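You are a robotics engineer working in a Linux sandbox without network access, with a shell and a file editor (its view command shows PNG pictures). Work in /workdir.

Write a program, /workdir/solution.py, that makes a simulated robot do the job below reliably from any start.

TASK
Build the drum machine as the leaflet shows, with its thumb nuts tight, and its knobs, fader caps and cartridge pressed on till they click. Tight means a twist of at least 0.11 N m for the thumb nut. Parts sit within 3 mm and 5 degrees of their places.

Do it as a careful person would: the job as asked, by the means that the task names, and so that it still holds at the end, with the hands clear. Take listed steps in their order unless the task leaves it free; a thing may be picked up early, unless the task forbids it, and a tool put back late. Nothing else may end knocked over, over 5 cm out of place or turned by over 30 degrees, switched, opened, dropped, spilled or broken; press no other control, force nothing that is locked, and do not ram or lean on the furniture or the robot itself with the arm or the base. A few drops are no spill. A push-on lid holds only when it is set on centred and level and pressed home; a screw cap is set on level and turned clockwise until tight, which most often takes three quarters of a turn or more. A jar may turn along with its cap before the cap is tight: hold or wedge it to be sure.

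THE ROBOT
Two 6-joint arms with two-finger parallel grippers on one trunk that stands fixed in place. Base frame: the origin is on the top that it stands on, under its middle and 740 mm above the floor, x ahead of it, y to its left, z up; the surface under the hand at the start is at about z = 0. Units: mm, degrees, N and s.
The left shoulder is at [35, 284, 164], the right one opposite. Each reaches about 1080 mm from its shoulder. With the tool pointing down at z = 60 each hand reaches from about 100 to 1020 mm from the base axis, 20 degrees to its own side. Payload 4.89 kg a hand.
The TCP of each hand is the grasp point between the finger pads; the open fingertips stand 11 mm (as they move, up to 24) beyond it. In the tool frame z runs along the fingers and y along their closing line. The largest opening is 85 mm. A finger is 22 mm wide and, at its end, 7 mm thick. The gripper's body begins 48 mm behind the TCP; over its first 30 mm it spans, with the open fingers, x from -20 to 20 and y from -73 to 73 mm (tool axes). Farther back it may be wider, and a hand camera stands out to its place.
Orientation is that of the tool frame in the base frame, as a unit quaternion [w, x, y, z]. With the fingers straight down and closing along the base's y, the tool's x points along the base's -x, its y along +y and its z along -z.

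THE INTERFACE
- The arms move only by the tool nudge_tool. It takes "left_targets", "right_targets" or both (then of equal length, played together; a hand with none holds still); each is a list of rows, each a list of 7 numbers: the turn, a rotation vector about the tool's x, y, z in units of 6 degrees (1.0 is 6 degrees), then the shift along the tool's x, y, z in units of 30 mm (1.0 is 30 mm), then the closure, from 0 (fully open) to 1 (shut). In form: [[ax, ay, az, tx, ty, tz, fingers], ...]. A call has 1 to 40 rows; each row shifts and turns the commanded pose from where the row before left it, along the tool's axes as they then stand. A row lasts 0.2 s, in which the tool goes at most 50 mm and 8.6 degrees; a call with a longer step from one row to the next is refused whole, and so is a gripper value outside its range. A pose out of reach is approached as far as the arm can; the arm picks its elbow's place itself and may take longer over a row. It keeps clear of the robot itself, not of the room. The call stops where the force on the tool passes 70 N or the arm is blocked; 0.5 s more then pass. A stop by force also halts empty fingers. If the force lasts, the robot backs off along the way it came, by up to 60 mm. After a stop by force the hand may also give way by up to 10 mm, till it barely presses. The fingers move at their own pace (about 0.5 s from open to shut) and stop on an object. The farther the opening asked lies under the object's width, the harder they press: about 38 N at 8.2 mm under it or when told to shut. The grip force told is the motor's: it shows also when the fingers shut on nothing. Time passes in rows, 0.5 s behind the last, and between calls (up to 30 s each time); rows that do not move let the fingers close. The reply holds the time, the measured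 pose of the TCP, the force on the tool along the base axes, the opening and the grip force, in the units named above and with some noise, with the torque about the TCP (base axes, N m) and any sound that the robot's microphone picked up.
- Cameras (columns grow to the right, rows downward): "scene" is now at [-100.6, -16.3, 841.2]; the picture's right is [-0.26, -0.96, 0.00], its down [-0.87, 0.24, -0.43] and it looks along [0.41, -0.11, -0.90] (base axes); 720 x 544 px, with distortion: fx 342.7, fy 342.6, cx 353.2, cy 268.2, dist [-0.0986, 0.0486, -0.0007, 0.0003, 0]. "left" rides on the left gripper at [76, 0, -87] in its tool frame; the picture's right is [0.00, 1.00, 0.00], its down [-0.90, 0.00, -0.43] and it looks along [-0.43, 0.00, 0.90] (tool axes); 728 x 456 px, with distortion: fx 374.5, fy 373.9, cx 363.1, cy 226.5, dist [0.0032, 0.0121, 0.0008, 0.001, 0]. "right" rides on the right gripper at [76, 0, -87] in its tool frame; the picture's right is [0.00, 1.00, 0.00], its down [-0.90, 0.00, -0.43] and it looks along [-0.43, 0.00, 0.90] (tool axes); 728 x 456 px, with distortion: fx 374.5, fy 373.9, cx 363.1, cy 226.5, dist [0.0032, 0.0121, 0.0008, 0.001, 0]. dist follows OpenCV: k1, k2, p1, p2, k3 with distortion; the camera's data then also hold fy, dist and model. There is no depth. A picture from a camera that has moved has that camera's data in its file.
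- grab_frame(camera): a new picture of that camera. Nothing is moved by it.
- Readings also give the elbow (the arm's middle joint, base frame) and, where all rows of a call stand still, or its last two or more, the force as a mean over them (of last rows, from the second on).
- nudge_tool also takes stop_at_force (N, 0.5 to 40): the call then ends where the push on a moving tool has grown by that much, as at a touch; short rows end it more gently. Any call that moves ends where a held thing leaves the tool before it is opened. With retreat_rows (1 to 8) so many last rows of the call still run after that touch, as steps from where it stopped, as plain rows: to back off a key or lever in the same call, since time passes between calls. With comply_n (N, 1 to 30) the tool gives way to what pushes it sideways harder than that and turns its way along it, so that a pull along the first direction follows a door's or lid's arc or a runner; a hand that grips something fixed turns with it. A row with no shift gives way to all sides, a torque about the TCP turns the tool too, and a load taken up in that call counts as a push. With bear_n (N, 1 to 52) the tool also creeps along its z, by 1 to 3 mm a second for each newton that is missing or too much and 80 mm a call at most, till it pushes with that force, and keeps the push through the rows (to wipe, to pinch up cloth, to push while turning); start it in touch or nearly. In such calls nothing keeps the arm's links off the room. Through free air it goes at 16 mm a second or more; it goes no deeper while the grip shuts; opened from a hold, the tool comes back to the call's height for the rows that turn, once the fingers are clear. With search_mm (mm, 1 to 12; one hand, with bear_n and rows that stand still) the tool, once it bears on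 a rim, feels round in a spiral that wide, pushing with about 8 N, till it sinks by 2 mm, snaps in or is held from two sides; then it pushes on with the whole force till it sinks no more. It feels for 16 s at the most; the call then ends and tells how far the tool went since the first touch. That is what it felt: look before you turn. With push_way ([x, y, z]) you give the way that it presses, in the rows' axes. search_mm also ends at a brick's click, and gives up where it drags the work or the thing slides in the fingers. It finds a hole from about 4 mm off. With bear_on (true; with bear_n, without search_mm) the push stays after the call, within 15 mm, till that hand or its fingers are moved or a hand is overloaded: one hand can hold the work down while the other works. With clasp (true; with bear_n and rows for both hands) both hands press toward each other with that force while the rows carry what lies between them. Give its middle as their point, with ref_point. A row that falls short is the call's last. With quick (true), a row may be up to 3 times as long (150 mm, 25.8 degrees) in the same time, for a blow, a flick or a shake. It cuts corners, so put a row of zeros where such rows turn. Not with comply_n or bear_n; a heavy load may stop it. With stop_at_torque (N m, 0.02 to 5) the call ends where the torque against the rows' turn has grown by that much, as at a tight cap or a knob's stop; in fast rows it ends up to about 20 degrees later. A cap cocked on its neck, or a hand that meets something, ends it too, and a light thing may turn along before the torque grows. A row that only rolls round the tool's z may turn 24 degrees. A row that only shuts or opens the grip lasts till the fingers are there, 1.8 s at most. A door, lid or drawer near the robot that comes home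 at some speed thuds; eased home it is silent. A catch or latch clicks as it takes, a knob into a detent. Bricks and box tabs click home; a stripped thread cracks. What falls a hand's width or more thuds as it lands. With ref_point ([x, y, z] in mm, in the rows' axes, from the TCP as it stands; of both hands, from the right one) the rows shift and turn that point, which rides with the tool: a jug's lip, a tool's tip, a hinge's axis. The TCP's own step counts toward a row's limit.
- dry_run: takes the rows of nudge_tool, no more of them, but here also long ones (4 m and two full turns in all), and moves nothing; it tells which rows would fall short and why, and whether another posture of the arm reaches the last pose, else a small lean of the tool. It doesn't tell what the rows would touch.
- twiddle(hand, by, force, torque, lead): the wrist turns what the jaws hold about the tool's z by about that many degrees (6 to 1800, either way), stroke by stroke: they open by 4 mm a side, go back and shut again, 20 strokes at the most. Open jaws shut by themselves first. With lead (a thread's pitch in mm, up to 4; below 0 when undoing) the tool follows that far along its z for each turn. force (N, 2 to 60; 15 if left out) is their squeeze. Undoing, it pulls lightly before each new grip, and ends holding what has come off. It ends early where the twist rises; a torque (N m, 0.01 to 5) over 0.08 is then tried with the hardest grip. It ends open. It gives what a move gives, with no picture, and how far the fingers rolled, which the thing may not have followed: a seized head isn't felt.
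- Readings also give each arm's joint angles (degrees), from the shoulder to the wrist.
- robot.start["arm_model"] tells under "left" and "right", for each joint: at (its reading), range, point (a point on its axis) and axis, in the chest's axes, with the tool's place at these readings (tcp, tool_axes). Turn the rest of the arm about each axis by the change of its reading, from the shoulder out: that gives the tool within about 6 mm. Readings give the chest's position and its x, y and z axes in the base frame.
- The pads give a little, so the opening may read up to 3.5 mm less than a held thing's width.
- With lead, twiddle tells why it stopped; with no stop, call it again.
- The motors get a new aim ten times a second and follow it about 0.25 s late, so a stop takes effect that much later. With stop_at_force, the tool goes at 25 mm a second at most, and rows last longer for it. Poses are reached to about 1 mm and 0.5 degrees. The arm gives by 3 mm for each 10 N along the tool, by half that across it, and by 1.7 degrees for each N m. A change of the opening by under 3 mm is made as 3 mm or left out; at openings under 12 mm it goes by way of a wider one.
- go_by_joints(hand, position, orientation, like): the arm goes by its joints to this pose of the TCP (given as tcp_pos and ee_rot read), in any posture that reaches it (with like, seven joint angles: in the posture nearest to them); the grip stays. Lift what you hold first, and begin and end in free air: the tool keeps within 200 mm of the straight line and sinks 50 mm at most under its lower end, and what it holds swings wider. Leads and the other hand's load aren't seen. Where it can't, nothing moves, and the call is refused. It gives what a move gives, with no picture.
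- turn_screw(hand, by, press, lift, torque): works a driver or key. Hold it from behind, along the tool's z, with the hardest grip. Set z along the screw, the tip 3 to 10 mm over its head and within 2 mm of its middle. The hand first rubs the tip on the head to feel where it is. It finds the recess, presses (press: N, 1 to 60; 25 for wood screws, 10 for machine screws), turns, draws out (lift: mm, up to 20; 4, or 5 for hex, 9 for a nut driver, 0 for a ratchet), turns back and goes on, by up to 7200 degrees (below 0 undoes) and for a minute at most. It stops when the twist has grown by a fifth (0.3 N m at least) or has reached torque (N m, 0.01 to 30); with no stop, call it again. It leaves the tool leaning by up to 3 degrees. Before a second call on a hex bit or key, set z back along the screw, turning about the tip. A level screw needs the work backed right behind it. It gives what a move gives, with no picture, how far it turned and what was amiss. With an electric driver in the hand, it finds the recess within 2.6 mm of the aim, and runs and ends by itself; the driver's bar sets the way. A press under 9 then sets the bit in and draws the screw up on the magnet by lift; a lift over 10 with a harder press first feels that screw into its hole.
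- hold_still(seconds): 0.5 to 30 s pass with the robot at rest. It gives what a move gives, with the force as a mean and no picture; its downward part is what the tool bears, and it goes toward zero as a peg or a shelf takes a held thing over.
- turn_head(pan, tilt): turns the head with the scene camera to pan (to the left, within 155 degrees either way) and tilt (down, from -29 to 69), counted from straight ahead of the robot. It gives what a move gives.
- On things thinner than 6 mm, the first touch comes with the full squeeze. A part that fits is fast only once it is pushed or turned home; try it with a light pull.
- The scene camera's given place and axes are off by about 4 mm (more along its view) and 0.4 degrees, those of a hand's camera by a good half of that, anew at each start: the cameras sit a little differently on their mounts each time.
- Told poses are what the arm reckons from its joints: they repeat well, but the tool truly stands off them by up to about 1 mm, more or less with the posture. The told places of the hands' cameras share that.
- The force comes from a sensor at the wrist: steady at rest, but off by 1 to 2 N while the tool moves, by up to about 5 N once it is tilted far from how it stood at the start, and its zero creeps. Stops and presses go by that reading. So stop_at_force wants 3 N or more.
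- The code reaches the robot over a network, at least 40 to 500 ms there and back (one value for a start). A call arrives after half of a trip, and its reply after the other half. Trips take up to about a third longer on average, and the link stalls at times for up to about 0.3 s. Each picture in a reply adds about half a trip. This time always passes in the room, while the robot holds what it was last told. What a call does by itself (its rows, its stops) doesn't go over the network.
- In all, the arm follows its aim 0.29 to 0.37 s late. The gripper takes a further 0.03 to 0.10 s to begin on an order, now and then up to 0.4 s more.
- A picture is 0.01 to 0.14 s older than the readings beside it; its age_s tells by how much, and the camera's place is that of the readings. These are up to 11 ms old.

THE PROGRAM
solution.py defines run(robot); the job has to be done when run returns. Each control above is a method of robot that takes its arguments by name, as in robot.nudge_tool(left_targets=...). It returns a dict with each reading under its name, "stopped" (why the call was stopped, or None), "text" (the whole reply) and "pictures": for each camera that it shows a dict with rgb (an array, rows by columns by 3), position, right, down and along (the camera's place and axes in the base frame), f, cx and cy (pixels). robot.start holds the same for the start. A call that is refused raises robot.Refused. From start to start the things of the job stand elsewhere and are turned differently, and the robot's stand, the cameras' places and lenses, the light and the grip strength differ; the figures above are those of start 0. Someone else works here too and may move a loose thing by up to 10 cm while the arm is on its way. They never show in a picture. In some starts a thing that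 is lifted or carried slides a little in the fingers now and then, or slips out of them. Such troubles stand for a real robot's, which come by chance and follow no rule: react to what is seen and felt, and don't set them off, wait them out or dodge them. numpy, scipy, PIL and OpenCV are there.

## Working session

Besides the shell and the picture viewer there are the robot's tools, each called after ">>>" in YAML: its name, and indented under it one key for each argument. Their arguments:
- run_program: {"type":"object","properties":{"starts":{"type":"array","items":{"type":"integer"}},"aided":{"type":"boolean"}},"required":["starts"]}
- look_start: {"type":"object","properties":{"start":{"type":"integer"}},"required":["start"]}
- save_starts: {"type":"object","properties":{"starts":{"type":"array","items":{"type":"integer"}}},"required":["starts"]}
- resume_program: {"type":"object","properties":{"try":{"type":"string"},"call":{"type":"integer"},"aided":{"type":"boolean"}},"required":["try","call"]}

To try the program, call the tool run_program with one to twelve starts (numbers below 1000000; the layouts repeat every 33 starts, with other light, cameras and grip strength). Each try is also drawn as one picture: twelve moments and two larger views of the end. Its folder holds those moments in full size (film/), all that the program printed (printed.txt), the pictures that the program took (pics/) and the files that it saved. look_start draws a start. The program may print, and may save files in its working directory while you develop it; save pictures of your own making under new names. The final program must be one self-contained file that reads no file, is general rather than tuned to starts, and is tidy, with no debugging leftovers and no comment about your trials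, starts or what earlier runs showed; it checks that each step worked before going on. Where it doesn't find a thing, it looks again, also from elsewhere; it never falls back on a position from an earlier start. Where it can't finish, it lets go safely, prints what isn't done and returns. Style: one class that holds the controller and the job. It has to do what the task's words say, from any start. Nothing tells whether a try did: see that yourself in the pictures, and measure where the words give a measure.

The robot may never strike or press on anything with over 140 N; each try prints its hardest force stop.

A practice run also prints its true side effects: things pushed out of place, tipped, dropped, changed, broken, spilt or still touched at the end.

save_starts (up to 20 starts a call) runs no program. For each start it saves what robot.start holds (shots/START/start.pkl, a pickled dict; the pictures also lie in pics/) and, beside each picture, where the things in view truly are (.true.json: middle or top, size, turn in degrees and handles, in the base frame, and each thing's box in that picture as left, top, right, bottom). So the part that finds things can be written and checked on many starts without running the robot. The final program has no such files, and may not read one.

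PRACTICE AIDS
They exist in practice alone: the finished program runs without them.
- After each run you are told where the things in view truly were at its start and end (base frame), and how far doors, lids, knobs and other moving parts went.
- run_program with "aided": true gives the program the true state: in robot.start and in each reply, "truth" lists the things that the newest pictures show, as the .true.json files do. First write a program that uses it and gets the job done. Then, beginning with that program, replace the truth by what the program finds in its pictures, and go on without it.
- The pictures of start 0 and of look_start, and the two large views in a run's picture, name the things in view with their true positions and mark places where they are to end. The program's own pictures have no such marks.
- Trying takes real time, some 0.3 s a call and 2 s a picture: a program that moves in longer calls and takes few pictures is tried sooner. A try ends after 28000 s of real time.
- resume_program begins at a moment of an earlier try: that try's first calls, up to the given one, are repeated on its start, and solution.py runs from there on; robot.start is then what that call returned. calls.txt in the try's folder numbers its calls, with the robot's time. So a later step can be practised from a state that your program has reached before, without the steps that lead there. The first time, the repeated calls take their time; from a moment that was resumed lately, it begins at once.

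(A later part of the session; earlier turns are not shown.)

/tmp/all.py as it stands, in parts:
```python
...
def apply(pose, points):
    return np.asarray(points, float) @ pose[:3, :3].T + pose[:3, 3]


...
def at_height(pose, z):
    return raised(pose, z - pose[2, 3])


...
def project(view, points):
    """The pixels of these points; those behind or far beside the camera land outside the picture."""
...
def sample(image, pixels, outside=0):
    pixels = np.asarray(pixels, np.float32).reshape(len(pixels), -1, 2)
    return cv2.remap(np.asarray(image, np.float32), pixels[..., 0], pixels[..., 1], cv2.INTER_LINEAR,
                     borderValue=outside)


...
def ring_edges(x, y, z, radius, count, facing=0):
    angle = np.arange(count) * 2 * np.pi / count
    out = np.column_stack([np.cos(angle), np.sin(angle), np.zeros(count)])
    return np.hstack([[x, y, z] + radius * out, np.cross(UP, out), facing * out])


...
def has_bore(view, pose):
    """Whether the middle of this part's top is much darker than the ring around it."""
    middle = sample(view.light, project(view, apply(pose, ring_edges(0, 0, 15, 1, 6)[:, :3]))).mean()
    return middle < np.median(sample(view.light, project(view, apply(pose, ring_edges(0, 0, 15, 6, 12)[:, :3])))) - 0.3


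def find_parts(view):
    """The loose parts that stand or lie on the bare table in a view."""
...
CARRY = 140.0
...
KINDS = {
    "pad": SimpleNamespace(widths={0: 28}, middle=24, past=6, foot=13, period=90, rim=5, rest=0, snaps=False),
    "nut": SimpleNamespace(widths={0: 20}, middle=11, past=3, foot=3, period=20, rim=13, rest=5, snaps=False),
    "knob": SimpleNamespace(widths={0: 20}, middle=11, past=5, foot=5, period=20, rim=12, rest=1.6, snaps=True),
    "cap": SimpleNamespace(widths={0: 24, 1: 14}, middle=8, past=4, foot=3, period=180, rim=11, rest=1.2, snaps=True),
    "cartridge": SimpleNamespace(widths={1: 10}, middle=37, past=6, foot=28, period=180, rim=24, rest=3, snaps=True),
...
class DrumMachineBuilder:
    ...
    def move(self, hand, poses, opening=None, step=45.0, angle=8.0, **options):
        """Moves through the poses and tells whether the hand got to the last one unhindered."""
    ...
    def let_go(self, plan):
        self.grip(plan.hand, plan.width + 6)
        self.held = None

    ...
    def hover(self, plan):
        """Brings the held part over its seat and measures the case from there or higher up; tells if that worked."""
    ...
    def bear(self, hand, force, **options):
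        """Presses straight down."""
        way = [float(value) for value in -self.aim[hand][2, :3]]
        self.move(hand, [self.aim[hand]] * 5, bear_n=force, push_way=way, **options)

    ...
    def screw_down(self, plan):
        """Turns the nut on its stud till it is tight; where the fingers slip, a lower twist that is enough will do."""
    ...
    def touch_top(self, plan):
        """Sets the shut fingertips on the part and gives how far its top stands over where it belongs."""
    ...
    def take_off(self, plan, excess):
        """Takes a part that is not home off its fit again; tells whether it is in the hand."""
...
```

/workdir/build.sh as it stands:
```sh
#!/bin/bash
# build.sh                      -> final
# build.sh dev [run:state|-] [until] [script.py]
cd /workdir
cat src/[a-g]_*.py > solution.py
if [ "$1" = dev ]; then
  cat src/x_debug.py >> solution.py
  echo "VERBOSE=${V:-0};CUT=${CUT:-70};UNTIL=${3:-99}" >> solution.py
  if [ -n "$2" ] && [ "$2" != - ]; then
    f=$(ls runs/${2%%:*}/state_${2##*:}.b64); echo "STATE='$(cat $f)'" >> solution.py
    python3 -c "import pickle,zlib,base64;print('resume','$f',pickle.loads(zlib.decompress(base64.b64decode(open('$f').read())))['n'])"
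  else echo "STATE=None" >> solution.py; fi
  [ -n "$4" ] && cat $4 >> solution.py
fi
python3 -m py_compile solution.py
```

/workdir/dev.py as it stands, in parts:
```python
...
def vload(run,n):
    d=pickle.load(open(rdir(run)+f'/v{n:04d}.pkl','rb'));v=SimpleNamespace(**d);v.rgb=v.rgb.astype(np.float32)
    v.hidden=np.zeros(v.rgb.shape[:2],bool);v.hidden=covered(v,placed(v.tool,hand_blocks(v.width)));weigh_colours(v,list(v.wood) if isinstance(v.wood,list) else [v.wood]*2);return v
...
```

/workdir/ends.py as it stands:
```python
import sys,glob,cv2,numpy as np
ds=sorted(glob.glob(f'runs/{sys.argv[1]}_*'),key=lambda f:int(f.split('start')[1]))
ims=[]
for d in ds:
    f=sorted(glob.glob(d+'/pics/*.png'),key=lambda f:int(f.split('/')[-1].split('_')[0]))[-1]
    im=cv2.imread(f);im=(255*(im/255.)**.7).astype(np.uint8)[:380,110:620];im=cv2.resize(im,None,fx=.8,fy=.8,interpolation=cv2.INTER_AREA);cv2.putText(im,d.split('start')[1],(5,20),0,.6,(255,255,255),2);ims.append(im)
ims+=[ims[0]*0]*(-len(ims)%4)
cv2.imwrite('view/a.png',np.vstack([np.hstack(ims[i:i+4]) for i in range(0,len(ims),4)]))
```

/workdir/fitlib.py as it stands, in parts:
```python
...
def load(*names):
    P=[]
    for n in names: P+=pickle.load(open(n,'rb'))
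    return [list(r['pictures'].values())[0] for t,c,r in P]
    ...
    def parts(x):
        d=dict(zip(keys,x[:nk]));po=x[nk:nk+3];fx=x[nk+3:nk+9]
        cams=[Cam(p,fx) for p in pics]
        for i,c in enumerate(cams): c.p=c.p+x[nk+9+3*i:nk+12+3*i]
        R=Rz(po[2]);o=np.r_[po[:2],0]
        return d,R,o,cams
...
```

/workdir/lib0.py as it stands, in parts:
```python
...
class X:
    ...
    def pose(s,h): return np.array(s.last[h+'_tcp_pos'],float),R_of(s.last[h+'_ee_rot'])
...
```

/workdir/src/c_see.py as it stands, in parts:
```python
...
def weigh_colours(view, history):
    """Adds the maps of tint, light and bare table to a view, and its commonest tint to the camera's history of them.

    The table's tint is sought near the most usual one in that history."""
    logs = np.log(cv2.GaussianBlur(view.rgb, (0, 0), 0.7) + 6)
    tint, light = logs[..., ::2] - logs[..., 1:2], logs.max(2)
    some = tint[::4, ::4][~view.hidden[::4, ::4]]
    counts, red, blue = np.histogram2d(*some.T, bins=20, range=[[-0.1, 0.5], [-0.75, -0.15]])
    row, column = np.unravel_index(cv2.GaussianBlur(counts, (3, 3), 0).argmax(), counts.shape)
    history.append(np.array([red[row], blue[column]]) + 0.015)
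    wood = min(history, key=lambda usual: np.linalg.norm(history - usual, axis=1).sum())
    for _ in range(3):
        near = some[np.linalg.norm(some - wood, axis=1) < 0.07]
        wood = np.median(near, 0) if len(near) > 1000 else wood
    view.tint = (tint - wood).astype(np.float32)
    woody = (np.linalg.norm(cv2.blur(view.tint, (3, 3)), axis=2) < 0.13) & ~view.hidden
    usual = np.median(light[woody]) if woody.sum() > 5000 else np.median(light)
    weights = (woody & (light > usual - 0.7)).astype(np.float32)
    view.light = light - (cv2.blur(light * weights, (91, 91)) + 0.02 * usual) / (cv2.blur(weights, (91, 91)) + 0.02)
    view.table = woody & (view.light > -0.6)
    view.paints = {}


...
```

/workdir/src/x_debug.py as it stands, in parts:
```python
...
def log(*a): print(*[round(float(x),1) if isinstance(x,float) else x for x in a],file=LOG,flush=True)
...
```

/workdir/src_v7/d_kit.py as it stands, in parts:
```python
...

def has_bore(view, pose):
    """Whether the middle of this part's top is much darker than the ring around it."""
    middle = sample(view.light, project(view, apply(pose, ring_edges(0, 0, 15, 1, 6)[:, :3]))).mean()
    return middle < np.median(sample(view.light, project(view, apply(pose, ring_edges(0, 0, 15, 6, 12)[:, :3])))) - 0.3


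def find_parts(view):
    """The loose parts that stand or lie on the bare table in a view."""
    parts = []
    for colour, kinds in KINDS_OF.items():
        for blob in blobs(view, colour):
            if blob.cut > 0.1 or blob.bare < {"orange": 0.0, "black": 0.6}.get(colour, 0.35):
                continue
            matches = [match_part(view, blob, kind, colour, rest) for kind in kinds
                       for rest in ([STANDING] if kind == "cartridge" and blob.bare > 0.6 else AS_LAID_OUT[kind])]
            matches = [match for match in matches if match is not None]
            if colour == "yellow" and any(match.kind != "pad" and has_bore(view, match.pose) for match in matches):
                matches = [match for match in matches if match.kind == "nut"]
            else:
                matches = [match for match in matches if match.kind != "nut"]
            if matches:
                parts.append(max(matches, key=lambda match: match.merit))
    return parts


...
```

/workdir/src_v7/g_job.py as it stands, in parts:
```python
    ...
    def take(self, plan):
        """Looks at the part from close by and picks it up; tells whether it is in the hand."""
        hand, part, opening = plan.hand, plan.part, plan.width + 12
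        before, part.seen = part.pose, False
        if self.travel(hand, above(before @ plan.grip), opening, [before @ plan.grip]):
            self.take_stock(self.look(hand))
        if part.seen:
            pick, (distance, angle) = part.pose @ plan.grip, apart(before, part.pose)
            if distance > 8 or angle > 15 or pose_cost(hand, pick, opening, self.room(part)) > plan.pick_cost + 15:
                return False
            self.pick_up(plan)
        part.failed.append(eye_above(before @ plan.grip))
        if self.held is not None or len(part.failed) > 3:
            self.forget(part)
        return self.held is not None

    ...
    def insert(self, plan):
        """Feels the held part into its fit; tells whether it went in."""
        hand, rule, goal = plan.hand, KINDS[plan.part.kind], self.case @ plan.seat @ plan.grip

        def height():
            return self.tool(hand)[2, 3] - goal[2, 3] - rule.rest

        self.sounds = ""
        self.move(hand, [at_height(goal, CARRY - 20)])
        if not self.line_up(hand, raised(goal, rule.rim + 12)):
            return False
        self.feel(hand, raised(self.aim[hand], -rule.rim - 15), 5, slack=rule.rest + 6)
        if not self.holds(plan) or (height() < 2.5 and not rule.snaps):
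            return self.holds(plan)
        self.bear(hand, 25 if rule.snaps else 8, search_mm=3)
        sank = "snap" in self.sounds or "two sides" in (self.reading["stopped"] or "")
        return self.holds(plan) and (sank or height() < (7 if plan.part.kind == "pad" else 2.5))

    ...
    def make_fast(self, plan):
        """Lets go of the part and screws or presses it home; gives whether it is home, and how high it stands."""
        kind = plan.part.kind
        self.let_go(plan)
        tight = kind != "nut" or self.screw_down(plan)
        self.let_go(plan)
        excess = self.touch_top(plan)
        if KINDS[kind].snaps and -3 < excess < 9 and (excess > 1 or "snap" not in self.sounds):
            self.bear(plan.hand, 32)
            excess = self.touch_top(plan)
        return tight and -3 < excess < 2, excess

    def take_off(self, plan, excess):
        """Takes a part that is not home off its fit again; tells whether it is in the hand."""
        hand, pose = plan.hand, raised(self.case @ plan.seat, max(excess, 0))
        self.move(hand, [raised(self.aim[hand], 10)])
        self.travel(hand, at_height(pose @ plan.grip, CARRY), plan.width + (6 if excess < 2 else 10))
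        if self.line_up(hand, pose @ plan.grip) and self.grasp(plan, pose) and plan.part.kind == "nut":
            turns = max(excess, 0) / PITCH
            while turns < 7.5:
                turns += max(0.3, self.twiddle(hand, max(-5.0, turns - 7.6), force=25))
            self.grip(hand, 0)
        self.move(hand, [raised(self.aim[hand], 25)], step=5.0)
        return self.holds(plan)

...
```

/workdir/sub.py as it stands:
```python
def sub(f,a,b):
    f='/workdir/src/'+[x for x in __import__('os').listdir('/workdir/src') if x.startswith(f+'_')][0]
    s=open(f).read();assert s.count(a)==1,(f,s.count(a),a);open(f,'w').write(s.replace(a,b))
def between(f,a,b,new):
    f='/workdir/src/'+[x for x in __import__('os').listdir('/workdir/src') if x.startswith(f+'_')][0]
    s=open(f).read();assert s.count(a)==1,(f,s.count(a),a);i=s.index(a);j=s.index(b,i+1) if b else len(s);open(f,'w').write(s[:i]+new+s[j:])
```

```bash
cd /workdir && cat > s1.py <<'E'
from sub import *
between('d','def has_bore(view, pose):','def find_parts(view):','''def has_bore(view, pose):
    """Whether the middle of this part's top stands out from the ring around it."""
    middle, ring = (sample(view.light, project(view, apply(pose, ring_edges(0, 0, 15, radius, count)[:, :3])))
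                    for radius, count in ((1, 6), (6, 12)))
    return abs(middle.mean() - np.median(ring)) > 0.2


''')
sub('d','''            else:
                matches = [match for match in matches if match.kind != "nut"]
            if matches:
                parts.append(max(matches, key=lambda match: match.merit))
''','''            if matches:
                parts.append(max(matches, key=lambda match: match.merit - 0.25 * (match.kind == "nut")))
''')
sub('g','''        before, part.seen = part.pose, False
''','''        before, kind, part.seen = part.pose, part.kind, False
''')
sub('g','''        if part.seen:
            pick,''','''        if part.seen and part.kind == kind:
            pick,''')
sub('g','''        self.sounds = ""
        self.move(hand, [at_height(goal, CARRY - 20)])''','''        self.move(hand, [at_height(goal, CARRY - 20)])''')
sub('g','''        for _ in range(3):
            over = self.hover(plan)
''','''        for _ in range(3):
            self.sounds = ""
            over = self.hover(plan)
''')
between('g','''        kind = plan.part.kind
        self.let_go(plan)
        tight =''','    def take_off(','''        kind = plan.part.kind
        self.let_go(plan)
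        fast = kind != "nut" or self.screw_down(plan)
        self.let_go(plan)
        excess = self.touch_top(plan)
        if KINDS[kind].snaps:
            if -4 < excess < 9 and (excess > 1 or "snap" not in self.sounds):
                self.bear(plan.hand, 32)
                excess = self.touch_top(plan)
            fast = "snap" in self.sounds
        return fast and -4 < excess < 2, excess

''')
E
python s1.py 2>&1 | tail -3; grep -n "part.seen\|self.sounds" src/[fg]*.py; grep -hE '^ *!(LOST|take|recover|case|#|inspect|pick_up)|^==.*(panel)' runs/049_start{148,150,153,156,157,158}/log.txt | cut -c1-230
```

```text
src/f_robot.py:16:        self.robot, self.reading, self.sounds = robot, robot.start, ""
src/f_robot.py:38:        self.sounds += str(reading.get("heard", ""))
src/f_robot.py:168:            part.seen = False
src/f_robot.py:170:            near = [part for part in self.loose if part.colour == found.colour and not part.seen
src/f_robot.py:178:            part.seen = True
src/f_robot.py:179:        self.loose = [part for part in self.loose if part.seen or sample(
src/g_job.py:32:        before, kind, part.seen = part.pose, part.kind, False
src/g_job.py:35:        if part.seen and part.kind == kind:
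src/g_job.py:179:        sank = "snap" in self.sounds or "two sides" in (self.reading["stopped"] or "")
src/g_job.py:219:            if -4 < excess < 9 and (excess > 1 or "snap" not in self.sounds):
src/g_job.py:222:            fast = "snap" in self.sounds
src/g_job.py:248:            self.sounds = ""
  !LOST #75 0.0 [ 95.8  56.7  42.    0.   -0.  -19.3]
  !take FAILED #77 40.0 seen True [95.5 56.   0.   0.   0.  70.7]
  !take FAILED #79 40.0 seen False [95.5 56.   0.   0.   0.  70.7]
== 9 panel #198 t=479 cpu=11
  !#472 nudge r  [241.9, 103.6, 117.5] F [-0.6, -0.3, -0.2] w 0.0 stopped in row 6 (right hand): the held thing left the tool; the commanded pose is now the measured one 
  !LOST #472 0.0 [241.9 103.6 117.5   0.   -0.   29.1]
  !inspect #476-482 black cap [241.  140.8   9. ] (array([243.2, 139.7,   6.5]), 'tilt 88 low -0.9') []
  !pick_up #488 right True w 24.0 24 cost 10 lean 25 -> 63 goal tilt 0
  !inspect #495-502 black cap [397.2  74.4   9. ] (array([398.9,  74.4,   9. ]), 'tilt 2 low -0.8') []
  !recover #502 True t=1797 cpu=32
  !LOST #145 0.0 [472.7  29.8  42.1   0.2  -0.2 -21.4]
  !take FAILED #147 40.1 seen True [472.3  29.8   0.    0.    0.   68.8]
  !take FAILED #149 40.1 seen False [472.3  29.8   0.    0.    0.   68.8]
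== 9 panel #209 t=407 cpu=10
  !take FAILED #471 36.0 seen True [ 467.5 -507.     7.    90.     0.   162.4]
  !LOST #37 0.0 [289.3  63.2  41.5  -0.   -0.   45.3]
  !take FAILED #39 39.9 seen True [288.8  63.3   0.    0.    0.   45.6]
  !take FAILED #41 39.9 seen False [288.8  63.3   0.    0.    0.   45.6]
== 9 panel #205 t=431 cpu=10
  !take FAILED #316 31.8 seen True [272.1 282.4   0.    0.    0.   -0. ]
  !#359 nudge r  [478.5, 84.2, 123.3] F [-0.4, -0.1, -0.2] w 0.0 stopped in row 6 (right hand): the held thing left the tool; the commanded pose is now the measured one 
  !LOST #359 0.0 [478.5  84.2 123.3   0.4   0.2 -90.2]
  !inspect #362-370 red knob [491.8  82.9   9. ] (array([488. ,  82.4,  10.1]), 'tilt 91 low -0.1') []
  !pick_up #375 left True w 19.2 21 cost 14 lean 0 -> 71 goal tilt 20
  !inspect #383-389 red knob [312.7 114.3   9. ] (array([313.6, 114.5,   5.8]), 'tilt 1 low -1.0') []
  !recover #389 True t=1427 cpu=29
  !LOST #163 0.0 [216.8 136.7  41.2  -0.1   0.1 158.4]
  !take FAILED #165 40.0 seen True [216.8 136.5   0.    0.    0.   68.2]
  !take FAILED #167 40.0 seen False [216.8 136.5   0.    0.    0.   68.2]
== 9 panel #225 t=446 cpu=14
  !case #42 True [ 309.9 -219.7    4.4   -0.     0.1  -85.6] [ 306.6 -219.7    0.6    0.    -0.1  -85.6]
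== 9 panel #209 t=455 cpu=9
  !LOST #60 0.0 [ 489.  -123.5   41.7   -0.1   -0.1   15.9]
  !take FAILED #62 40.2 seen True [ 489.  -123.2    0.     0.     0.    15.7]
  !take FAILED #64 40.2 seen False [ 489.  -123.2    0.     0.     0.    15.7]
== 9 panel #205 t=403 cpu=11
  !#322 nudge l  [386.6, 134.1, 138.4] F [-0.4, 0.2, 0.5] w 0.0 stopped in row 7 (left hand): the held thing left the tool; the commanded pose is now the measured one {'heard': 'thud'}
  !LOST #322 0.0 [386.6 134.1 138.4   0.2   0.1 129.9]
  !inspect #325-331 yellow nut [388.6 130.1   9. ] (array([389.6, 132.6,   8. ]), 'tilt 50 low -0.4') []
  !pick_up #336 left True w 19.5 19 cost 3 lean 0 -> 40 goal tilt 10
  !inspect #345-352 yellow nut [328.1  24.5   9. ] (array([328.5,  23.9,   6.3]), 'tilt 2 low -0.5') []
  !recover #352 True t=1142 cpu=29
```

```bash
cd /workdir && cat > s1.py <<'E'
from dev import *
D=pickle.load(open('y1.pkl','rb'))+pickle.load(open('y2.pkl','rb'))
hard=[d for d in D if (d[2]=='nut' and max(d[6:8])<.5) or (d[2]=='knob' and d[4]-d[5]>-.1)]
from collections import Counter
C=Counter()
for d in hard:
    v=vload(d[0],d[1]);f=[p.kind for p in find_parts(v) if p.colour=='yellow' and p.merit>.45 and np.linalg.norm(p.pose[:2,3]-d[8])<10]
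    C[d[2],tuple(f)]+=1
print(C)
E
python s1.py; awk 'length>120' src/[a-g]*.py; ./build.sh dev
```

```text
Counter({('knob', ('knob',)): 45, ('nut', ('nut',)): 19, ('knob', ()): 1})
```

>>> run_program:
  starts: [160,161,162,163,164,165,166,167,168,169,170,171]

```text
start 160: the program ran to its end; ended at 1545 s after 492 calls; force stops 0; side effects: none; picture: runs/050_start160/film.png
truly, at the start (base frame, mm): drum machine case middle [316.0, -143.0, 25.0], turned -87.0 degrees; red pad middle [372.0, 159.0, 15.0], turned -148.0 degrees; red pad middle [581.0, 225.0, 15.0], turned 142.0 degrees; yellow pad middle [599.0, 148.0, 15.0], turned 131.0 degrees; yellow pad middle [144.0, 225.0, 15.0], turned 17.0 degrees; green pad middle [71.0, -82.0, 15.0], turned -61.0 degrees; green pad middle [271.0, 63.0, 15.0], turned 145.0 degrees; blue pad middle [497.0, 183.0, 15.0], turned 103.0 degrees; blue pad middle [65.0, 171.0, 15.0], turned 159.0 degrees; top panel middle [348.0, -454.0, 18.0], turned 180.0 degrees; thumb nut middle [425.0, 258.0, 8.0], turned 176.0 degrees; thumb nut middle [184.0, -139.0, 8.0], turned -121.0 degrees; thumb nut middle [455.0, 61.0, 8.0], turned -47.0 degrees; thumb nut middle [352.0, 54.0, 8.0], turned -87.0 degrees; red knob middle [406.0, 90.0, 9.0], turned -19.0 degrees; yellow knob middle [77.0, 79.0, 9.0], turned 68.0 degrees
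truly, at the end (base frame, mm): drum machine case middle [314.0, -142.0, 25.0], turned -88.0 degrees; red pad middle [299.0, -51.0, 29.0], turned -178.0 degrees; red pad middle [255.0, -53.0, 29.0], turned -178.0 degrees; yellow pad middle [256.0, -96.0, 29.0], turned 93.0 degrees; yellow pad middle [301.0, -95.0, 29.0], turned 3.0 degrees; green pad middle [303.0, -138.0, 29.0], turned -88.0 degrees; green pad middle [258.0, -141.0, 29.0], turned 92.0 degrees; blue pad middle [260.0, -185.0, 29.0], turned 92.0 degrees; blue pad middle [305.0, -182.0, 29.0], turned 92.0 degrees; top panel middle [314.0, -141.0, 52.0], turned -88.0 degrees; thumb nut middle [238.0, -15.0, 44.0], turned 96.0 degrees; thumb nut middle [250.0, -275.0, 44.0], turned -155.0 degrees; thumb nut middle [390.0, -269.0, 44.0], turned -105.0 degrees; thumb nut middle [378.0, -9.0, 44.0], turned -126.0 degrees; red knob middle [360.0, -48.0, 47.0], turned -26.0 degrees; yellow knob middle [362.0, -92.0, 47.0], turned 81.0 degrees
The drum machine is built.

start 161: the program ran to its end; ended at 1616 s after 508 calls; force stops 0; side effects: none; picture: runs/050_start161/film.png
truly, at the start (base frame, mm): drum machine case middle [323.0, -212.0, 25.0], turned -94.0 degrees; red pad middle [540.0, 109.0, 15.0], turned 24.0 degrees; red pad middle [311.0, 93.0, 15.0], turned -70.0 degrees; yellow pad middle [402.0, -10.0, 15.0], turned 105.0 degrees; yellow pad middle [443.0, 177.0, 15.0], turned -36.0 degrees; green pad middle [97.0, 117.0, 15.0], turned -18.0 degrees; green pad middle [334.0, 30.0, 15.0], turned -21.0 degrees; blue pad middle [150.0, -185.0, 15.0], turned 152.0 degrees; blue pad middle [488.0, -66.0, 15.0], turned 120.0 degrees; top panel middle [399.0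, -599.0, 18.0], turned -9.0 degrees; thumb nut middle [396.0, 123.0, 8.0], turned -45.0 degrees; thumb nut middle [241.0, 17.0, 8.0], turned -134.0 degrees; thumb nut middle [178.0, 88.0, 8.0], turned 43.0 degrees; thumb nut middle [270.0, 162.0, 8.0], turned -161.0 degrees; red knob middle [478.0, -164.0, 9.0], turned -134.0 degrees; yellow knob middle [538.0, 187.0, 9.0], turned 91.0 degrees
truly, at the end (base frame, mm): drum machine case middle [322.0, -212.0, 25.0], turned -93.0 degrees; red pad middle [272.0, -117.0, 29.0], turned -3.0 degrees; red pad middle [316.0, -119.0, 29.0], turned -93.0 degrees; yellow pad middle [314.0, -163.0, 29.0], turned 86.0 degrees; yellow pad middle [270.0, -161.0, 29.0], turned -93.0 degrees; green pad middle [312.0, -207.0, 29.0], turned -93.0 degrees; green pad middle [268.0, -204.0, 29.0], turned -3.0 degrees; blue pad middle [265.0, -248.0, 29.0], turned 177.0 degrees; blue pad middle [310.0, -250.0, 29.0], turned 87.0 degrees; top panel middle [322.0, -212.0, 52.0], turned -93.0 degrees; thumb nut middle [385.0, -345.0, 44.0], turned -117.0 degrees; thumb nut middle [245.0, -337.0, 44.0], turned -177.0 degrees; thumb nut middle [400.0, -86.0, 44.0], turned -27.0 degrees; thumb nut middle [260.0, -78.0, 44.0], turned 105.0 degrees; red knob middle [378.0, -123.0, 47.0], turned -147.0 degrees; yellow knob middle [375.0, -167.0, 47.0], turned 54.0 degrees
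The drum machine is built.

start 162: the program ran to its end; ended at 1815 s after 532 calls; force stops 0; side effects: none; picture: runs/050_start162/film.png
truly, at the start (base frame, mm): drum machine case middle [313.0, -300.0, 25.0], turned -90.0 degrees; red pad middle [333.0, -69.0, 15.0], turned -19.0 degrees; red pad middle [413.0, -78.0, 15.0], turned -118.0 degrees; yellow pad middle [27.0, -123.0, 15.0], turned -64.0 degrees; yellow pad middle [576.0, 82.0, 15.0], turned -123.0 degrees; green pad middle [456.0, -195.0, 15.0], turned -43.0 degrees; green pad middle [355.0, 10.0, 15.0], turned 136.0 degrees; blue pad middle [161.0, 138.0, 15.0], turned 88.0 degrees; blue pad middle [137.0, -281.0, 15.0], turned -11.0 degrees; top panel middle [378.0, -713.0, 18.0], turned -35.0 degrees; thumb nut middle [282.0, 60.0, 8.0], turned 140.0 degrees; thumb nut middle [149.0, -203.0, 8.0], turned -43.0 degrees; thumb nut middle [429.0, 11.0, 8.0], turned 105.0 degrees; thumb nut middle [377.0, 71.0, 8.0], turned 24.0 degrees; red knob middle [465.0, -134.0, 9.0], turned 3.0 degrees; yellow knob middle [167.0, -149.0, 9.0], turned -54.0 degrees
truly, at the end (base frame, mm): drum machine case middle [311.0, -299.0, 25.0], turned -90.0 degrees; red pad middle [300.0, -208.0, 29.0], turned 0.0 degrees; red pad middle [256.0, -207.0, 29.0], turned -91.0 degrees; yellow pad middle [256.0, -251.0, 29.0], turned -91.0 degrees; yellow pad middle [300.0, -252.0, 29.0], turned 180.0 degrees; green pad middle [256.0, -295.0, 29.0], turned -90.0 degrees; green pad middle [300.0, -296.0, 29.0], turned 90.0 degrees; blue pad middle [255.0, -339.0, 29.0], turned 89.0 degrees; blue pad middle [300.0, -339.0, 29.0], turned 0.0 degrees; top panel middle [311.0, -299.0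, 52.0], turned -91.0 degrees; thumb nut middle [381.0, -170.0, 44.0], turned 82.0 degrees; thumb nut middle [241.0, -169.0, 44.0], turned -66.0 degrees; thumb nut middle [240.0, -429.0, 44.0], turned 40.0 degrees; thumb nut middle [380.0, -430.0, 44.0], turned -82.0 degrees; red knob middle [361.0, -208.0, 47.0], turned -7.0 degrees; yellow knob middle [361.0, -252.0, 47.0], turned -45.0 degrees
The drum machine is built.

start 163: the program ran to its end; ended at 1891 s after 556 calls; force stops 0; side effects: none; picture: runs/050_start163/film.png
truly, at the start (base frame, mm): drum machine case middle [328.0, -193.0, 25.0], turned -92.0 degrees; red pad middle [226.0, 177.0, 15.0], turned 70.0 degrees; red pad middle [130.0, -118.0, 15.0], turned 136.0 degrees; yellow pad middle [472.0, 44.0, 15.0], turned 7.0 degrees; yellow pad middle [523.0, 108.0, 15.0], turned -79.0 degrees; green pad middle [352.0, 75.0, 15.0], turned -148.0 degrees; green pad middle [477.0, -135.0, 15.0], turned -64.0 degrees; blue pad middle [248.0, 85.0, 15.0], turned -40.0 degrees; blue pad middle [502.0, -45.0, 15.0], turned 15.0 degrees; top panel middle [304.0, -574.0, 18.0], turned 177.0 degrees; thumb nut middle [445.0, 107.0, 8.0], turned 32.0 degrees; thumb nut middle [302.0, 89.0, 8.0], turned 101.0 degrees; thumb nut middle [426.0, 232.0, 8.0], turned -66.0 degrees; thumb nut middle [193.0, 68.0, 8.0], turned -104.0 degrees; red knob middle [24.0, 71.0, 9.0], turned -15.0 degrees; yellow knob middle [397.0, 2.0, 9.0], turned -24.0 degrees
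truly, at the end (base frame, mm): drum machine case middle [324.0, -193.0, 25.0], turned -91.0 degrees; red pad middle [271.0, -100.0, 29.0], turned 89.0 degrees; red pad middle [314.0, -101.0, 29.0], turned 89.0 degrees; yellow pad middle [314.0, -145.0, 29.0], turned -1.0 degrees; yellow pad middle [270.0, -144.0, 29.0], turned -91.0 degrees; green pad middle [313.0, -189.0, 29.0], turned 179.0 degrees; green pad middle [269.0, -189.0, 29.0], turned -91.0 degrees; blue pad middle [268.0, -233.0, 29.0], turned -91.0 degrees; blue pad middle [313.0, -233.0, 29.0], turned -1.0 degrees; top panel middle [324.0, -193.0, 52.0], turned -91.0 degrees; thumb nut middle [396.0, -64.0, 44.0], turned -16.0 degrees; thumb nut middle [252.0, -322.0, 44.0], turned 38.0 degrees; thumb nut middle [256.0, -62.0, 44.0], turned -137.0 degrees; thumb nut middle [392.0, -324.0, 44.0], turned -26.0 degrees; red knob middle [375.0, -102.0, 47.0], turned 14.0 degrees; yellow knob middle [375.0, -146.0, 47.0], turned -32.0 degrees
The drum machine is built.

start 164: the program ran to its end; ended at 1528 s after 500 calls; force stops 0; side effects: none; picture: runs/050_start164/film.png
truly, at the start (base frame, mm): drum machine case middle [313.0, -250.0, 25.0], turned -90.0 degrees; red pad middle [103.0, -27.0, 15.0], turned -4.0 degrees; red pad middle [363.0, 61.0, 15.0], turned -74.0 degrees; yellow pad middle [198.0, 73.0, 15.0], turned 164.0 degrees; yellow pad middle [61.0, -78.0, 15.0], turned -6.0 degrees; green pad middle [193.0, -4.0, 15.0], turned 37.0 degrees; green pad middle [252.0, 166.0, 15.0], turned 146.0 degrees; blue pad middle [371.0, -4.0, 15.0], turned 61.0 degrees; blue pad middle [562.0, 99.0, 15.0], turned -102.0 degrees; top panel middle [366.0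, -631.0, 18.0], turned -120.0 degrees; thumb nut middle [92.0, -246.0, 8.0], turned 110.0 degrees; thumb nut middle [260.0, 48.0, 8.0], turned 56.0 degrees; thumb nut middle [173.0, -179.0, 8.0], turned 63.0 degrees; thumb nut middle [512.0, 46.0, 8.0], turned -136.0 degrees; red knob middle [432.0, -223.0, 9.0], turned -146.0 degrees; yellow knob middle [413.0, 64.0, 9.0], turned 43.0 degrees
truly, at the end (base frame, mm): drum machine case middle [312.0, -250.0, 25.0], turned -90.0 degrees; red pad middle [256.0, -158.0, 29.0], turned 0.0 degrees; red pad middle [300.0, -157.0, 29.0], turned -90.0 degrees; yellow pad middle [301.0, -202.0, 29.0], turned 90.0 degrees; yellow pad middle [256.0, -202.0, 29.0], turned 1.0 degrees; green pad middle [256.0, -246.0, 29.0], turned 0.0 degrees; green pad middle [301.0, -246.0, 29.0], turned 90.0 degrees; blue pad middle [301.0, -290.0, 29.0], turned 0.0 degrees; blue pad middle [257.0, -290.0, 29.0], turned -180.0 degrees; top panel middle [312.0, -250.0, 52.0], turned -90.0 degrees; thumb nut middle [242.0, -380.0, 44.0], turned 91.0 degrees; thumb nut middle [241.0, -120.0, 44.0], turned 21.0 degrees; thumb nut middle [382.0, -379.0, 44.0], turned 40.0 degrees; thumb nut middle [381.0, -119.0, 44.0], turned 127.0 degrees; red knob middle [361.0, -157.0, 47.0], turned -153.0 degrees; yellow knob middle [361.0, -201.0, 47.0], turned 14.0 degrees
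The drum machine is built.

start 165: the program ran to its end; ended at 1763 s after 503 calls; force stops 0; side effects: none; picture: runs/050_start165/film.png
truly, at the start (base frame, mm): drum machine case middle [235.0, -182.0, 25.0], turned -23.0 degrees; red pad middle [448.0, 249.0, 15.0], turned -50.0 degrees; red pad middle [257.0, 112.0, 15.0], turned 143.0 degrees; yellow pad middle [603.0, 112.0, 15.0], turned 78.0 degrees; yellow pad middle [332.0, 220.0, 15.0], turned -60.0 degrees; green pad middle [384.0, 316.0, 15.0], turned -118.0 degrees; green pad middle [266.0, 12.0, 15.0], turned -131.0 degrees; blue pad middle [120.0, 205.0, 15.0], turned -60.0 degrees; blue pad middle [516.0, 112.0, 15.0], turned -138.0 degrees; top panel middle [350.0, -507.0, 18.0], turned 125.0 degrees; thumb nut middle [450.0, -76.0, 8.0], turned 92.0 degrees; thumb nut middle [419.0, 88.0, 8.0], turned -136.0 degrees; thumb nut middle [336.0, 38.0, 8.0], turned 161.0 degrees; thumb nut middle [234.0, 252.0, 8.0], turned -85.0 degrees; red knob middle [265.0, 342.0, 9.0], turned -50.0 degrees; yellow knob middle [186.0, 33.0, 9.0], turned -9.0 degrees
truly, at the end (base frame, mm): drum machine case middle [235.0, -183.0, 25.0], turned -22.0 degrees; red pad middle [128.0, -200.0, 29.0], turned -112.0 degrees; red pad middle [145.0, -159.0, 29.0], turned 158.0 degrees; yellow pad middle [170.0, -217.0, 29.0], turned 67.0 degrees; yellow pad middle [186.0, -176.0, 29.0], turned -112.0 degrees; green pad middle [210.0, -233.0, 29.0], turned 158.0 degrees; green pad middle [227.0, -192.0, 29.0], turned -112.0 degrees; blue pad middle [251.0, -249.0, 29.0], turned -112.0 degrees; blue pad middle [268.0, -208.0, 29.0], turned 158.0 degrees; top panel middle [235.0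, -183.0, 52.0], turned -22.0 degrees; thumb nut middle [140.0, -70.0, 44.0], turned 37.0 degrees; thumb nut middle [381.0, -167.0, 44.0], turned 173.0 degrees; thumb nut middle [329.0, -297.0, 44.0], turned 108.0 degrees; thumb nut middle [88.0, -200.0, 44.0], turned -134.0 degrees; red knob middle [168.0, -103.0, 47.0], turned -73.0 degrees; yellow knob middle [209.0, -119.0, 47.0], turned -29.0 degrees
The drum machine is built.

start 166: the program ran to its end; ended at 1645 s after 508 calls; force stops 0; side effects: none; picture: runs/050_start166/film.png
truly, at the start (base frame, mm): drum machine case middle [299.0, -229.0, 25.0], turned -91.0 degrees; red pad middle [268.0, 73.0, 15.0], turned 44.0 degrees; red pad middle [613.0, 90.0, 15.0], turned 93.0 degrees; yellow pad middle [172.0, -189.0, 15.0], turned 67.0 degrees; yellow pad middle [347.0, 129.0, 15.0], turned 62.0 degrees; green pad middle [408.0, 37.0, 15.0], turned 64.0 degrees; green pad middle [111.0, -160.0, 15.0], turned 173.0 degrees; blue pad middle [128.0, -72.0, 15.0], turned -74.0 degrees; blue pad middle [445.0, 154.0, 15.0], turned -75.0 degrees; top panel middle [301.0, -536.0, 18.0], turned 24.0 degrees; thumb nut middle [248.0, 207.0, 8.0], turned 102.0 degrees; thumb nut middle [537.0, 82.0, 8.0], turned 166.0 degrees; thumb nut middle [395.0, -37.0, 8.0], turned -42.0 degrees; thumb nut middle [327.0, 21.0, 8.0], turned -2.0 degrees; red knob middle [486.0, -20.0, 9.0], turned 43.0 degrees; yellow knob middle [215.0, -5.0, 9.0], turned 158.0 degrees
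truly, at the end (base frame, mm): drum machine case middle [297.0, -228.0, 25.0], turned -90.0 degrees; red pad middle [243.0, -136.0, 29.0], turned 0.0 degrees; red pad middle [286.0, -137.0, 29.0], turned 90.0 degrees; yellow pad middle [242.0, -180.0, 29.0], turned 90.0 degrees; yellow pad middle [286.0, -181.0, 29.0], turned 0.0 degrees; green pad middle [242.0, -224.0, 29.0], turned 0.0 degrees; green pad middle [286.0, -225.0, 29.0], turned 180.0 degrees; blue pad middle [285.0, -268.0, 29.0], turned -90.0 degrees; blue pad middle [242.0, -268.0, 29.0], turned -90.0 degrees; top panel middle [297.0, -229.0, 52.0], turned -90.0 degrees; thumb nut middle [368.0, -99.0, 44.0], turned 36.0 degrees; thumb nut middle [366.0, -359.0, 44.0], turned 100.0 degrees; thumb nut middle [226.0, -358.0, 44.0], turned -157.0 degrees; thumb nut middle [228.0, -98.0, 44.0], turned -44.0 degrees; red knob middle [347.0, -137.0, 47.0], turned 34.0 degrees; yellow knob middle [347.0, -181.0, 47.0], turned 150.0 degrees
The drum machine is built.

start 167: the program ran to its end; ended at 1636 s after 501 calls; force stops 0; side effects: none; picture: runs/050_start167/film.png
truly, at the start (base frame, mm): drum machine case middle [324.0, -157.0, 25.0], turned -89.0 degrees; red pad middle [75.0, -59.0, 15.0], turned -167.0 degrees; red pad middle [387.0, 213.0, 15.0], turned 60.0 degrees; yellow pad middle [511.0, 194.0, 15.0], turned 95.0 degrees; yellow pad middle [450.0, 209.0, 15.0], turned -71.0 degrees; green pad middle [75.0, 130.0, 15.0], turned -22.0 degrees; green pad middle [141.0, -186.0, 15.0], turned -104.0 degrees; blue pad middle [385.0, 149.0, 15.0], turned 52.0 degrees; blue pad middle [243.0, 186.0, 15.0], turned 22.0 degrees; top panel middle [315.0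, -534.0, 18.0], turned -41.0 degrees; thumb nut middle [104.0, 58.0, 8.0], turned -61.0 degrees; thumb nut middle [293.0, 165.0, 8.0], turned 114.0 degrees; thumb nut middle [365.0, 77.0, 8.0], turned 142.0 degrees; thumb nut middle [417.0, 91.0, 8.0], turned -18.0 degrees; red knob middle [484.0, 18.0, 9.0], turned 123.0 degrees; yellow knob middle [245.0, 35.0, 9.0], turned 36.0 degrees
truly, at the end (base frame, mm): drum machine case middle [321.0, -156.0, 25.0], turned -89.0 degrees; red pad middle [264.0, -66.0, 29.0], turned 91.0 degrees; red pad middle [307.0, -65.0, 29.0], turned 2.0 degrees; yellow pad middle [265.0, -109.0, 29.0], turned 91.0 degrees; yellow pad middle [308.0, -108.0, 29.0], turned -89.0 degrees; green pad middle [310.0, -153.0, 29.0], turned -89.0 degrees; green pad middle [266.0, -153.0, 29.0], turned -89.0 degrees; blue pad middle [267.0, -198.0, 29.0], turned 1.0 degrees; blue pad middle [311.0, -197.0, 29.0], turned 1.0 degrees; top panel middle [320.0, -156.0, 52.0], turned -89.0 degrees; thumb nut middle [254.0, -288.0, 44.0], turned -100.0 degrees; thumb nut middle [248.0, -28.0, 44.0], turned 51.0 degrees; thumb nut middle [388.0, -25.0, 44.0], turned 102.0 degrees; thumb nut middle [394.0, -284.0, 44.0], turned -83.0 degrees; red knob middle [369.0, -63.0, 47.0], turned 115.0 degrees; yellow knob middle [370.0, -107.0, 47.0], turned 27.0 degrees
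The drum machine is built.

start 168: the program ran to its end; ended at 1702 s after 551 calls; force stops 0; side effects: none; picture: runs/050_start168/film.png
truly, at the start (base frame, mm): drum machine case middle [313.0, -100.0, 25.0], turned -90.0 degrees; red pad middle [83.0, 139.0, 15.0], turned -63.0 degrees; red pad middle [290.0, 144.0, 15.0], turned -115.0 degrees; yellow pad middle [291.0, 201.0, 15.0], turned -86.0 degrees; yellow pad middle [377.0, 152.0, 15.0], turned -50.0 degrees; green pad middle [148.0, 217.0, 15.0], turned 28.0 degrees; green pad middle [244.0, 312.0, 15.0], turned 70.0 degrees; blue pad middle [456.0, 300.0, 15.0], turned -104.0 degrees; blue pad middle [531.0, 155.0, 15.0], turned 169.0 degrees; top panel middle [267.0, -469.0, 18.0], turned -105.0 degrees; thumb nut middle [493.0, -53.0, 8.0], turned 119.0 degrees; thumb nut middle [577.0, 231.0, 8.0], turned 163.0 degrees; thumb nut middle [219.0, 174.0, 8.0], turned -37.0 degrees; thumb nut middle [154.0, 136.0, 8.0], turned 99.0 degrees; red knob middle [474.0, 111.0, 9.0], turned 49.0 degrees; yellow knob middle [180.0, -76.0, 9.0], turned 121.0 degrees
truly, at the end (base frame, mm): drum machine case middle [311.0, -97.0, 25.0], turned -90.0 degrees; red pad middle [300.0, -5.0, 29.0], turned -90.0 degrees; red pad middle [256.0, -5.0, 29.0], turned -90.0 degrees; yellow pad middle [300.0, -49.0, 29.0], turned -90.0 degrees; yellow pad middle [256.0, -49.0, 29.0], turned -90.0 degrees; green pad middle [300.0, -92.0, 29.0], turned 0.0 degrees; green pad middle [256.0, -92.0, 29.0], turned 0.0 degrees; blue pad middle [299.0, -137.0, 29.0], turned -180.0 degrees; blue pad middle [256.0, -137.0, 29.0], turned 180.0 degrees; top panel middle [311.0, -97.0,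 52.0], turned -90.0 degrees; thumb nut middle [241.0, 33.0, 44.0], turned 77.0 degrees; thumb nut middle [381.0, -227.0, 44.0], turned 79.0 degrees; thumb nut middle [241.0, -227.0, 44.0], turned -97.0 degrees; thumb nut middle [381.0, 33.0, 44.0], turned 74.0 degrees; red knob middle [361.0, -5.0, 47.0], turned 39.0 degrees; yellow knob middle [361.0, -49.0, 47.0], turned 144.0 degrees
The drum machine is built.

start 169: the program ran to its end; ended at 1583 s after 501 calls; force stops 0; side effects: none; picture: runs/050_start169/film.png
truly, at the start (base frame, mm): drum machine case middle [313.0, -250.0, 25.0], turned -90.0 degrees; red pad middle [76.0, -67.0, 15.0], turned 139.0 degrees; red pad middle [336.0, 154.0, 15.0], turned 153.0 degrees; yellow pad middle [355.0, 72.0, 15.0], turned -19.0 degrees; yellow pad middle [560.0, 82.0, 15.0], turned 27.0 degrees; green pad middle [135.0, 53.0, 15.0], turned 156.0 degrees; green pad middle [61.0, -178.0, 15.0], turned 78.0 degrees; blue pad middle [231.0, 27.0, 15.0], turned -128.0 degrees; blue pad middle [346.0, -30.0, 15.0], turned 75.0 degrees; top panel middle [297.0, -555.0, 18.0], turned 164.0 degrees; thumb nut middle [169.0, -237.0, 8.0], turned -98.0 degrees; thumb nut middle [105.0, 110.0, 8.0], turned -110.0 degrees; thumb nut middle [194.0, -184.0, 8.0], turned 123.0 degrees; thumb nut middle [492.0, -262.0, 8.0], turned 40.0 degrees; red knob middle [458.0, -43.0, 9.0], turned -9.0 degrees; yellow knob middle [505.0, 16.0, 9.0], turned 13.0 degrees
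truly, at the end (base frame, mm): drum machine case middle [313.0, -249.0, 25.0], turned -90.0 degrees; red pad middle [303.0, -157.0, 29.0], turned 90.0 degrees; red pad middle [258.0, -156.0, 29.0], turned 90.0 degrees; yellow pad middle [258.0, -201.0, 29.0], turned 0.0 degrees; yellow pad middle [302.0, -201.0, 29.0], turned 0.0 degrees; green pad middle [302.0, -245.0, 29.0], turned 89.0 degrees; green pad middle [258.0, -245.0, 29.0], turned 90.0 degrees; blue pad middle [258.0, -289.0, 29.0], turned 180.0 degrees; blue pad middle [301.0, -288.0, 29.0], turned 90.0 degrees; top panel middle [313.0, -249.0, 52.0], turned -90.0 degrees; thumb nut middle [382.0, -379.0, 44.0], turned -123.0 degrees; thumb nut middle [384.0, -119.0, 44.0], turned 166.0 degrees; thumb nut middle [242.0, -379.0, 44.0], turned 94.0 degrees; thumb nut middle [244.0, -119.0, 44.0], turned -59.0 degrees; red knob middle [363.0, -157.0, 47.0], turned -22.0 degrees; yellow knob middle [363.0, -201.0, 47.0], turned -23.0 degrees
The drum machine is built.

start 170: the program ran to its end; ended at 1769 s after 512 calls; force stops 0; side effects: none; picture: runs/050_start170/film.png
truly, at the start (base frame, mm): drum machine case middle [321.0, -299.0, 25.0], turned -91.0 degrees; red pad middle [187.0, -257.0, 15.0], turned -41.0 degrees; red pad middle [389.0, -101.0, 15.0], turned 175.0 degrees; yellow pad middle [496.0, 69.0, 15.0], turned 101.0 degrees; yellow pad middle [502.0, 141.0, 15.0], turned -69.0 degrees; green pad middle [99.0, 27.0, 15.0], turned 0.0 degrees; green pad middle [359.0, 26.0, 15.0], turned -109.0 degrees; blue pad middle [151.0, -197.0, 15.0], turned 80.0 degrees; blue pad middle [227.0, -81.0, 15.0], turned 134.0 degrees; top panel middle [318.0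, -654.0, 18.0], turned -7.0 degrees; thumb nut middle [108.0, -108.0, 8.0], turned 38.0 degrees; thumb nut middle [575.0, -65.0, 8.0], turned 175.0 degrees; thumb nut middle [513.0, -2.0, 8.0], turned 70.0 degrees; thumb nut middle [278.0, 118.0, 8.0], turned -30.0 degrees; red knob middle [305.0, -54.0, 9.0], turned 172.0 degrees; yellow knob middle [462.0, -152.0, 9.0], turned -38.0 degrees
truly, at the end (base frame, mm): drum machine case middle [316.0, -301.0, 25.0], turned -90.0 degrees; red pad middle [261.0, -208.0, 29.0], turned 0.0 degrees; red pad middle [305.0, -209.0, 29.0], turned 180.0 degrees; yellow pad middle [261.0, -253.0, 29.0], turned 90.0 degrees; yellow pad middle [305.0, -253.0, 29.0], turned -90.0 degrees; green pad middle [261.0, -296.0, 29.0], turned 90.0 degrees; green pad middle [305.0, -297.0, 29.0], turned -90.0 degrees; blue pad middle [304.0, -340.0, 29.0], turned 90.0 degrees; blue pad middle [260.0, -341.0, 29.0], turned 90.0 degrees; top panel middle [315.0, -301.0, 52.0], turned -90.0 degrees; thumb nut middle [386.0, -431.0, 44.0], turned -77.0 degrees; thumb nut middle [246.0, -430.0, 44.0], turned 121.0 degrees; thumb nut middle [386.0, -171.0, 44.0], turned 36.0 degrees; thumb nut middle [246.0, -170.0, 44.0], turned -99.0 degrees; red knob middle [366.0, -209.0, 47.0], turned 142.0 degrees; yellow knob middle [366.0, -253.0, 47.0], turned -51.0 degrees
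The drum machine is built.

start 171: the program ran to its end; ended at 1598 s after 513 calls; force stops 0; side effects: none; picture: runs/050_start171/film.png
truly, at the start (base frame, mm): drum machine case middle [315.0, -116.0, 25.0], turned -88.0 degrees; red pad middle [215.0, 255.0, 15.0], turned -74.0 degrees; red pad middle [111.0, 108.0, 15.0], turned -71.0 degrees; yellow pad middle [424.0, 80.0, 15.0], turned -134.0 degrees; yellow pad middle [336.0, 235.0, 15.0], turned 67.0 degrees; green pad middle [171.0, -106.0, 15.0], turned 132.0 degrees; green pad middle [458.0, 153.0, 15.0], turned -40.0 degrees; blue pad middle [111.0, -9.0, 15.0], turned -96.0 degrees; blue pad middle [290.0, 316.0, 15.0], turned 17.0 degrees; top panel middle [270.0, -494.0, 18.0], turned -117.0 degrees; thumb nut middle [49.0, 103.0, 8.0], turned -99.0 degrees; thumb nut middle [313.0, 118.0, 8.0], turned 36.0 degrees; thumb nut middle [189.0, 154.0, 8.0], turned 97.0 degrees; thumb nut middle [32.0, 306.0, 8.0], turned -143.0 degrees; red knob middle [501.0, 336.0, 9.0], turned 124.0 degrees; yellow knob middle [525.0, 143.0, 9.0], turned -177.0 degrees
truly, at the end (base frame, mm): drum machine case middle [313.0, -117.0, 25.0], turned -88.0 degrees; red pad middle [298.0, -25.0, 29.0], turned -88.0 degrees; red pad middle [255.0, -26.0, 29.0], turned -88.0 degrees; yellow pad middle [300.0, -69.0, 29.0], turned -178.0 degrees; yellow pad middle [257.0, -70.0, 29.0], turned 92.0 degrees; green pad middle [301.0, -113.0, 29.0], turned 92.0 degrees; green pad middle [257.0, -114.0, 29.0], turned -88.0 degrees; blue pad middle [303.0, -157.0, 29.0], turned -178.0 degrees; blue pad middle [259.0, -158.0, 29.0], turned 2.0 degrees; top panel middle [312.0, -117.0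, 52.0], turned -88.0 degrees; thumb nut middle [387.0, -244.0, 44.0], turned -121.0 degrees; thumb nut middle [247.0, -249.0, 44.0], turned -42.0 degrees; thumb nut middle [378.0, 16.0, 44.0], turned 34.0 degrees; thumb nut middle [238.0, 11.0, 44.0], turned 155.0 degrees; red knob middle [360.0, -23.0, 47.0], turned 115.0 degrees; yellow knob middle [361.0, -67.0, 47.0], turned 173.0 degrees
The drum machine is built.
```

```bash
cd /workdir; cat > sum.sh <<'E'
for f in runs/$1_*/log.txt; do echo "${f:5:12} snaps $(grep -c '^  fast.*True.*snap' $f) twist $(grep -c 'twidd.*twist at the wrist rose' $f): $(grep -E '^ *!(LOST|take|insert|fast|recover|leave|fly|case|#)' $f | awk '{print $1}' | sed 's/#.*//' | sort | uniq -c | tr -s ' \n' ' ')"; done
grep -h "twidd" runs/$1_*/log.txt | grep "rose" | grep -o "'torque': [0-9.]*" | sort | uniq -c
E
bash sum.sh 050; grep -hE '^ *!(#|fly|insert|fast|recover|leave|case)' runs/050_*/log.txt | cut -c1-220; python ends.py 050
```

```text
050_start160 snaps 7 twist 4: 
050_start161 snaps 7 twist 4:  1 !LOST 1 !case 2 !take 
050_start162 snaps 7 twist 4:  1 !take 
050_start163 snaps 7 twist 4:  1 ! 1 !LOST 1 !case 1 !recover 
050_start164 snaps 7 twist 4:  1 !case 1 !take 
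050_start165 snaps 7 twist 4: 
050_start166 snaps 7 twist 4: 
050_start167 snaps 7 twist 4:  1 !LOST 3 !take 
050_start168 snaps 7 twist 4:  1 ! 1 !LOST 1 !insert 1 !recover 
050_start169 snaps 7 twist 4:  1 !LOST 2 !take 
050_start170 snaps 7 twist 4:  1 !LOST 3 !take 
050_start171 snaps 7 twist 4: 
     48 'torque': 0.2
  !case #40 True [ 323.1 -216.5   -2.2    0.    -0.   -93.5] [ 323.8 -211.9    0.3   -0.    -0.1  -93.5]
  !case #43 True [ 331.4 -191.3    5.8   -0.     0.   -91.7] [ 328.1 -192.6    0.4   -0.1    0.   -91.7]
  !#284 nudge l  [192.7, 68.4, 139.5] F [-0.7, 0.1, 0.4] w 0.0 stopped in row 7 (left hand): the held thing left the tool; the commanded pose is now the measured one 
  !recover #334 True t=1090 cpu=34
  !case #41 True [ 317.8 -249.9    3.     0.1    0.   -90. ] [ 313.1 -249.7    0.4   -0.    -0.1  -90. ]
  !#148 nudge r {'stop_at_force': 6.02} [257.9, -96.4, 93.5] F [-0.2, -0.1, -0.1] w 0.0 stopped in row 6 (right hand): the held thing left the tool; the commanded pose is now the measured one 
  !insert #151 pad False [ 0.4  0.1 12.5]  case [ 312.9 -100.1   -0.2  -90.1]
  !recover #179 True t=354 cpu=9
```

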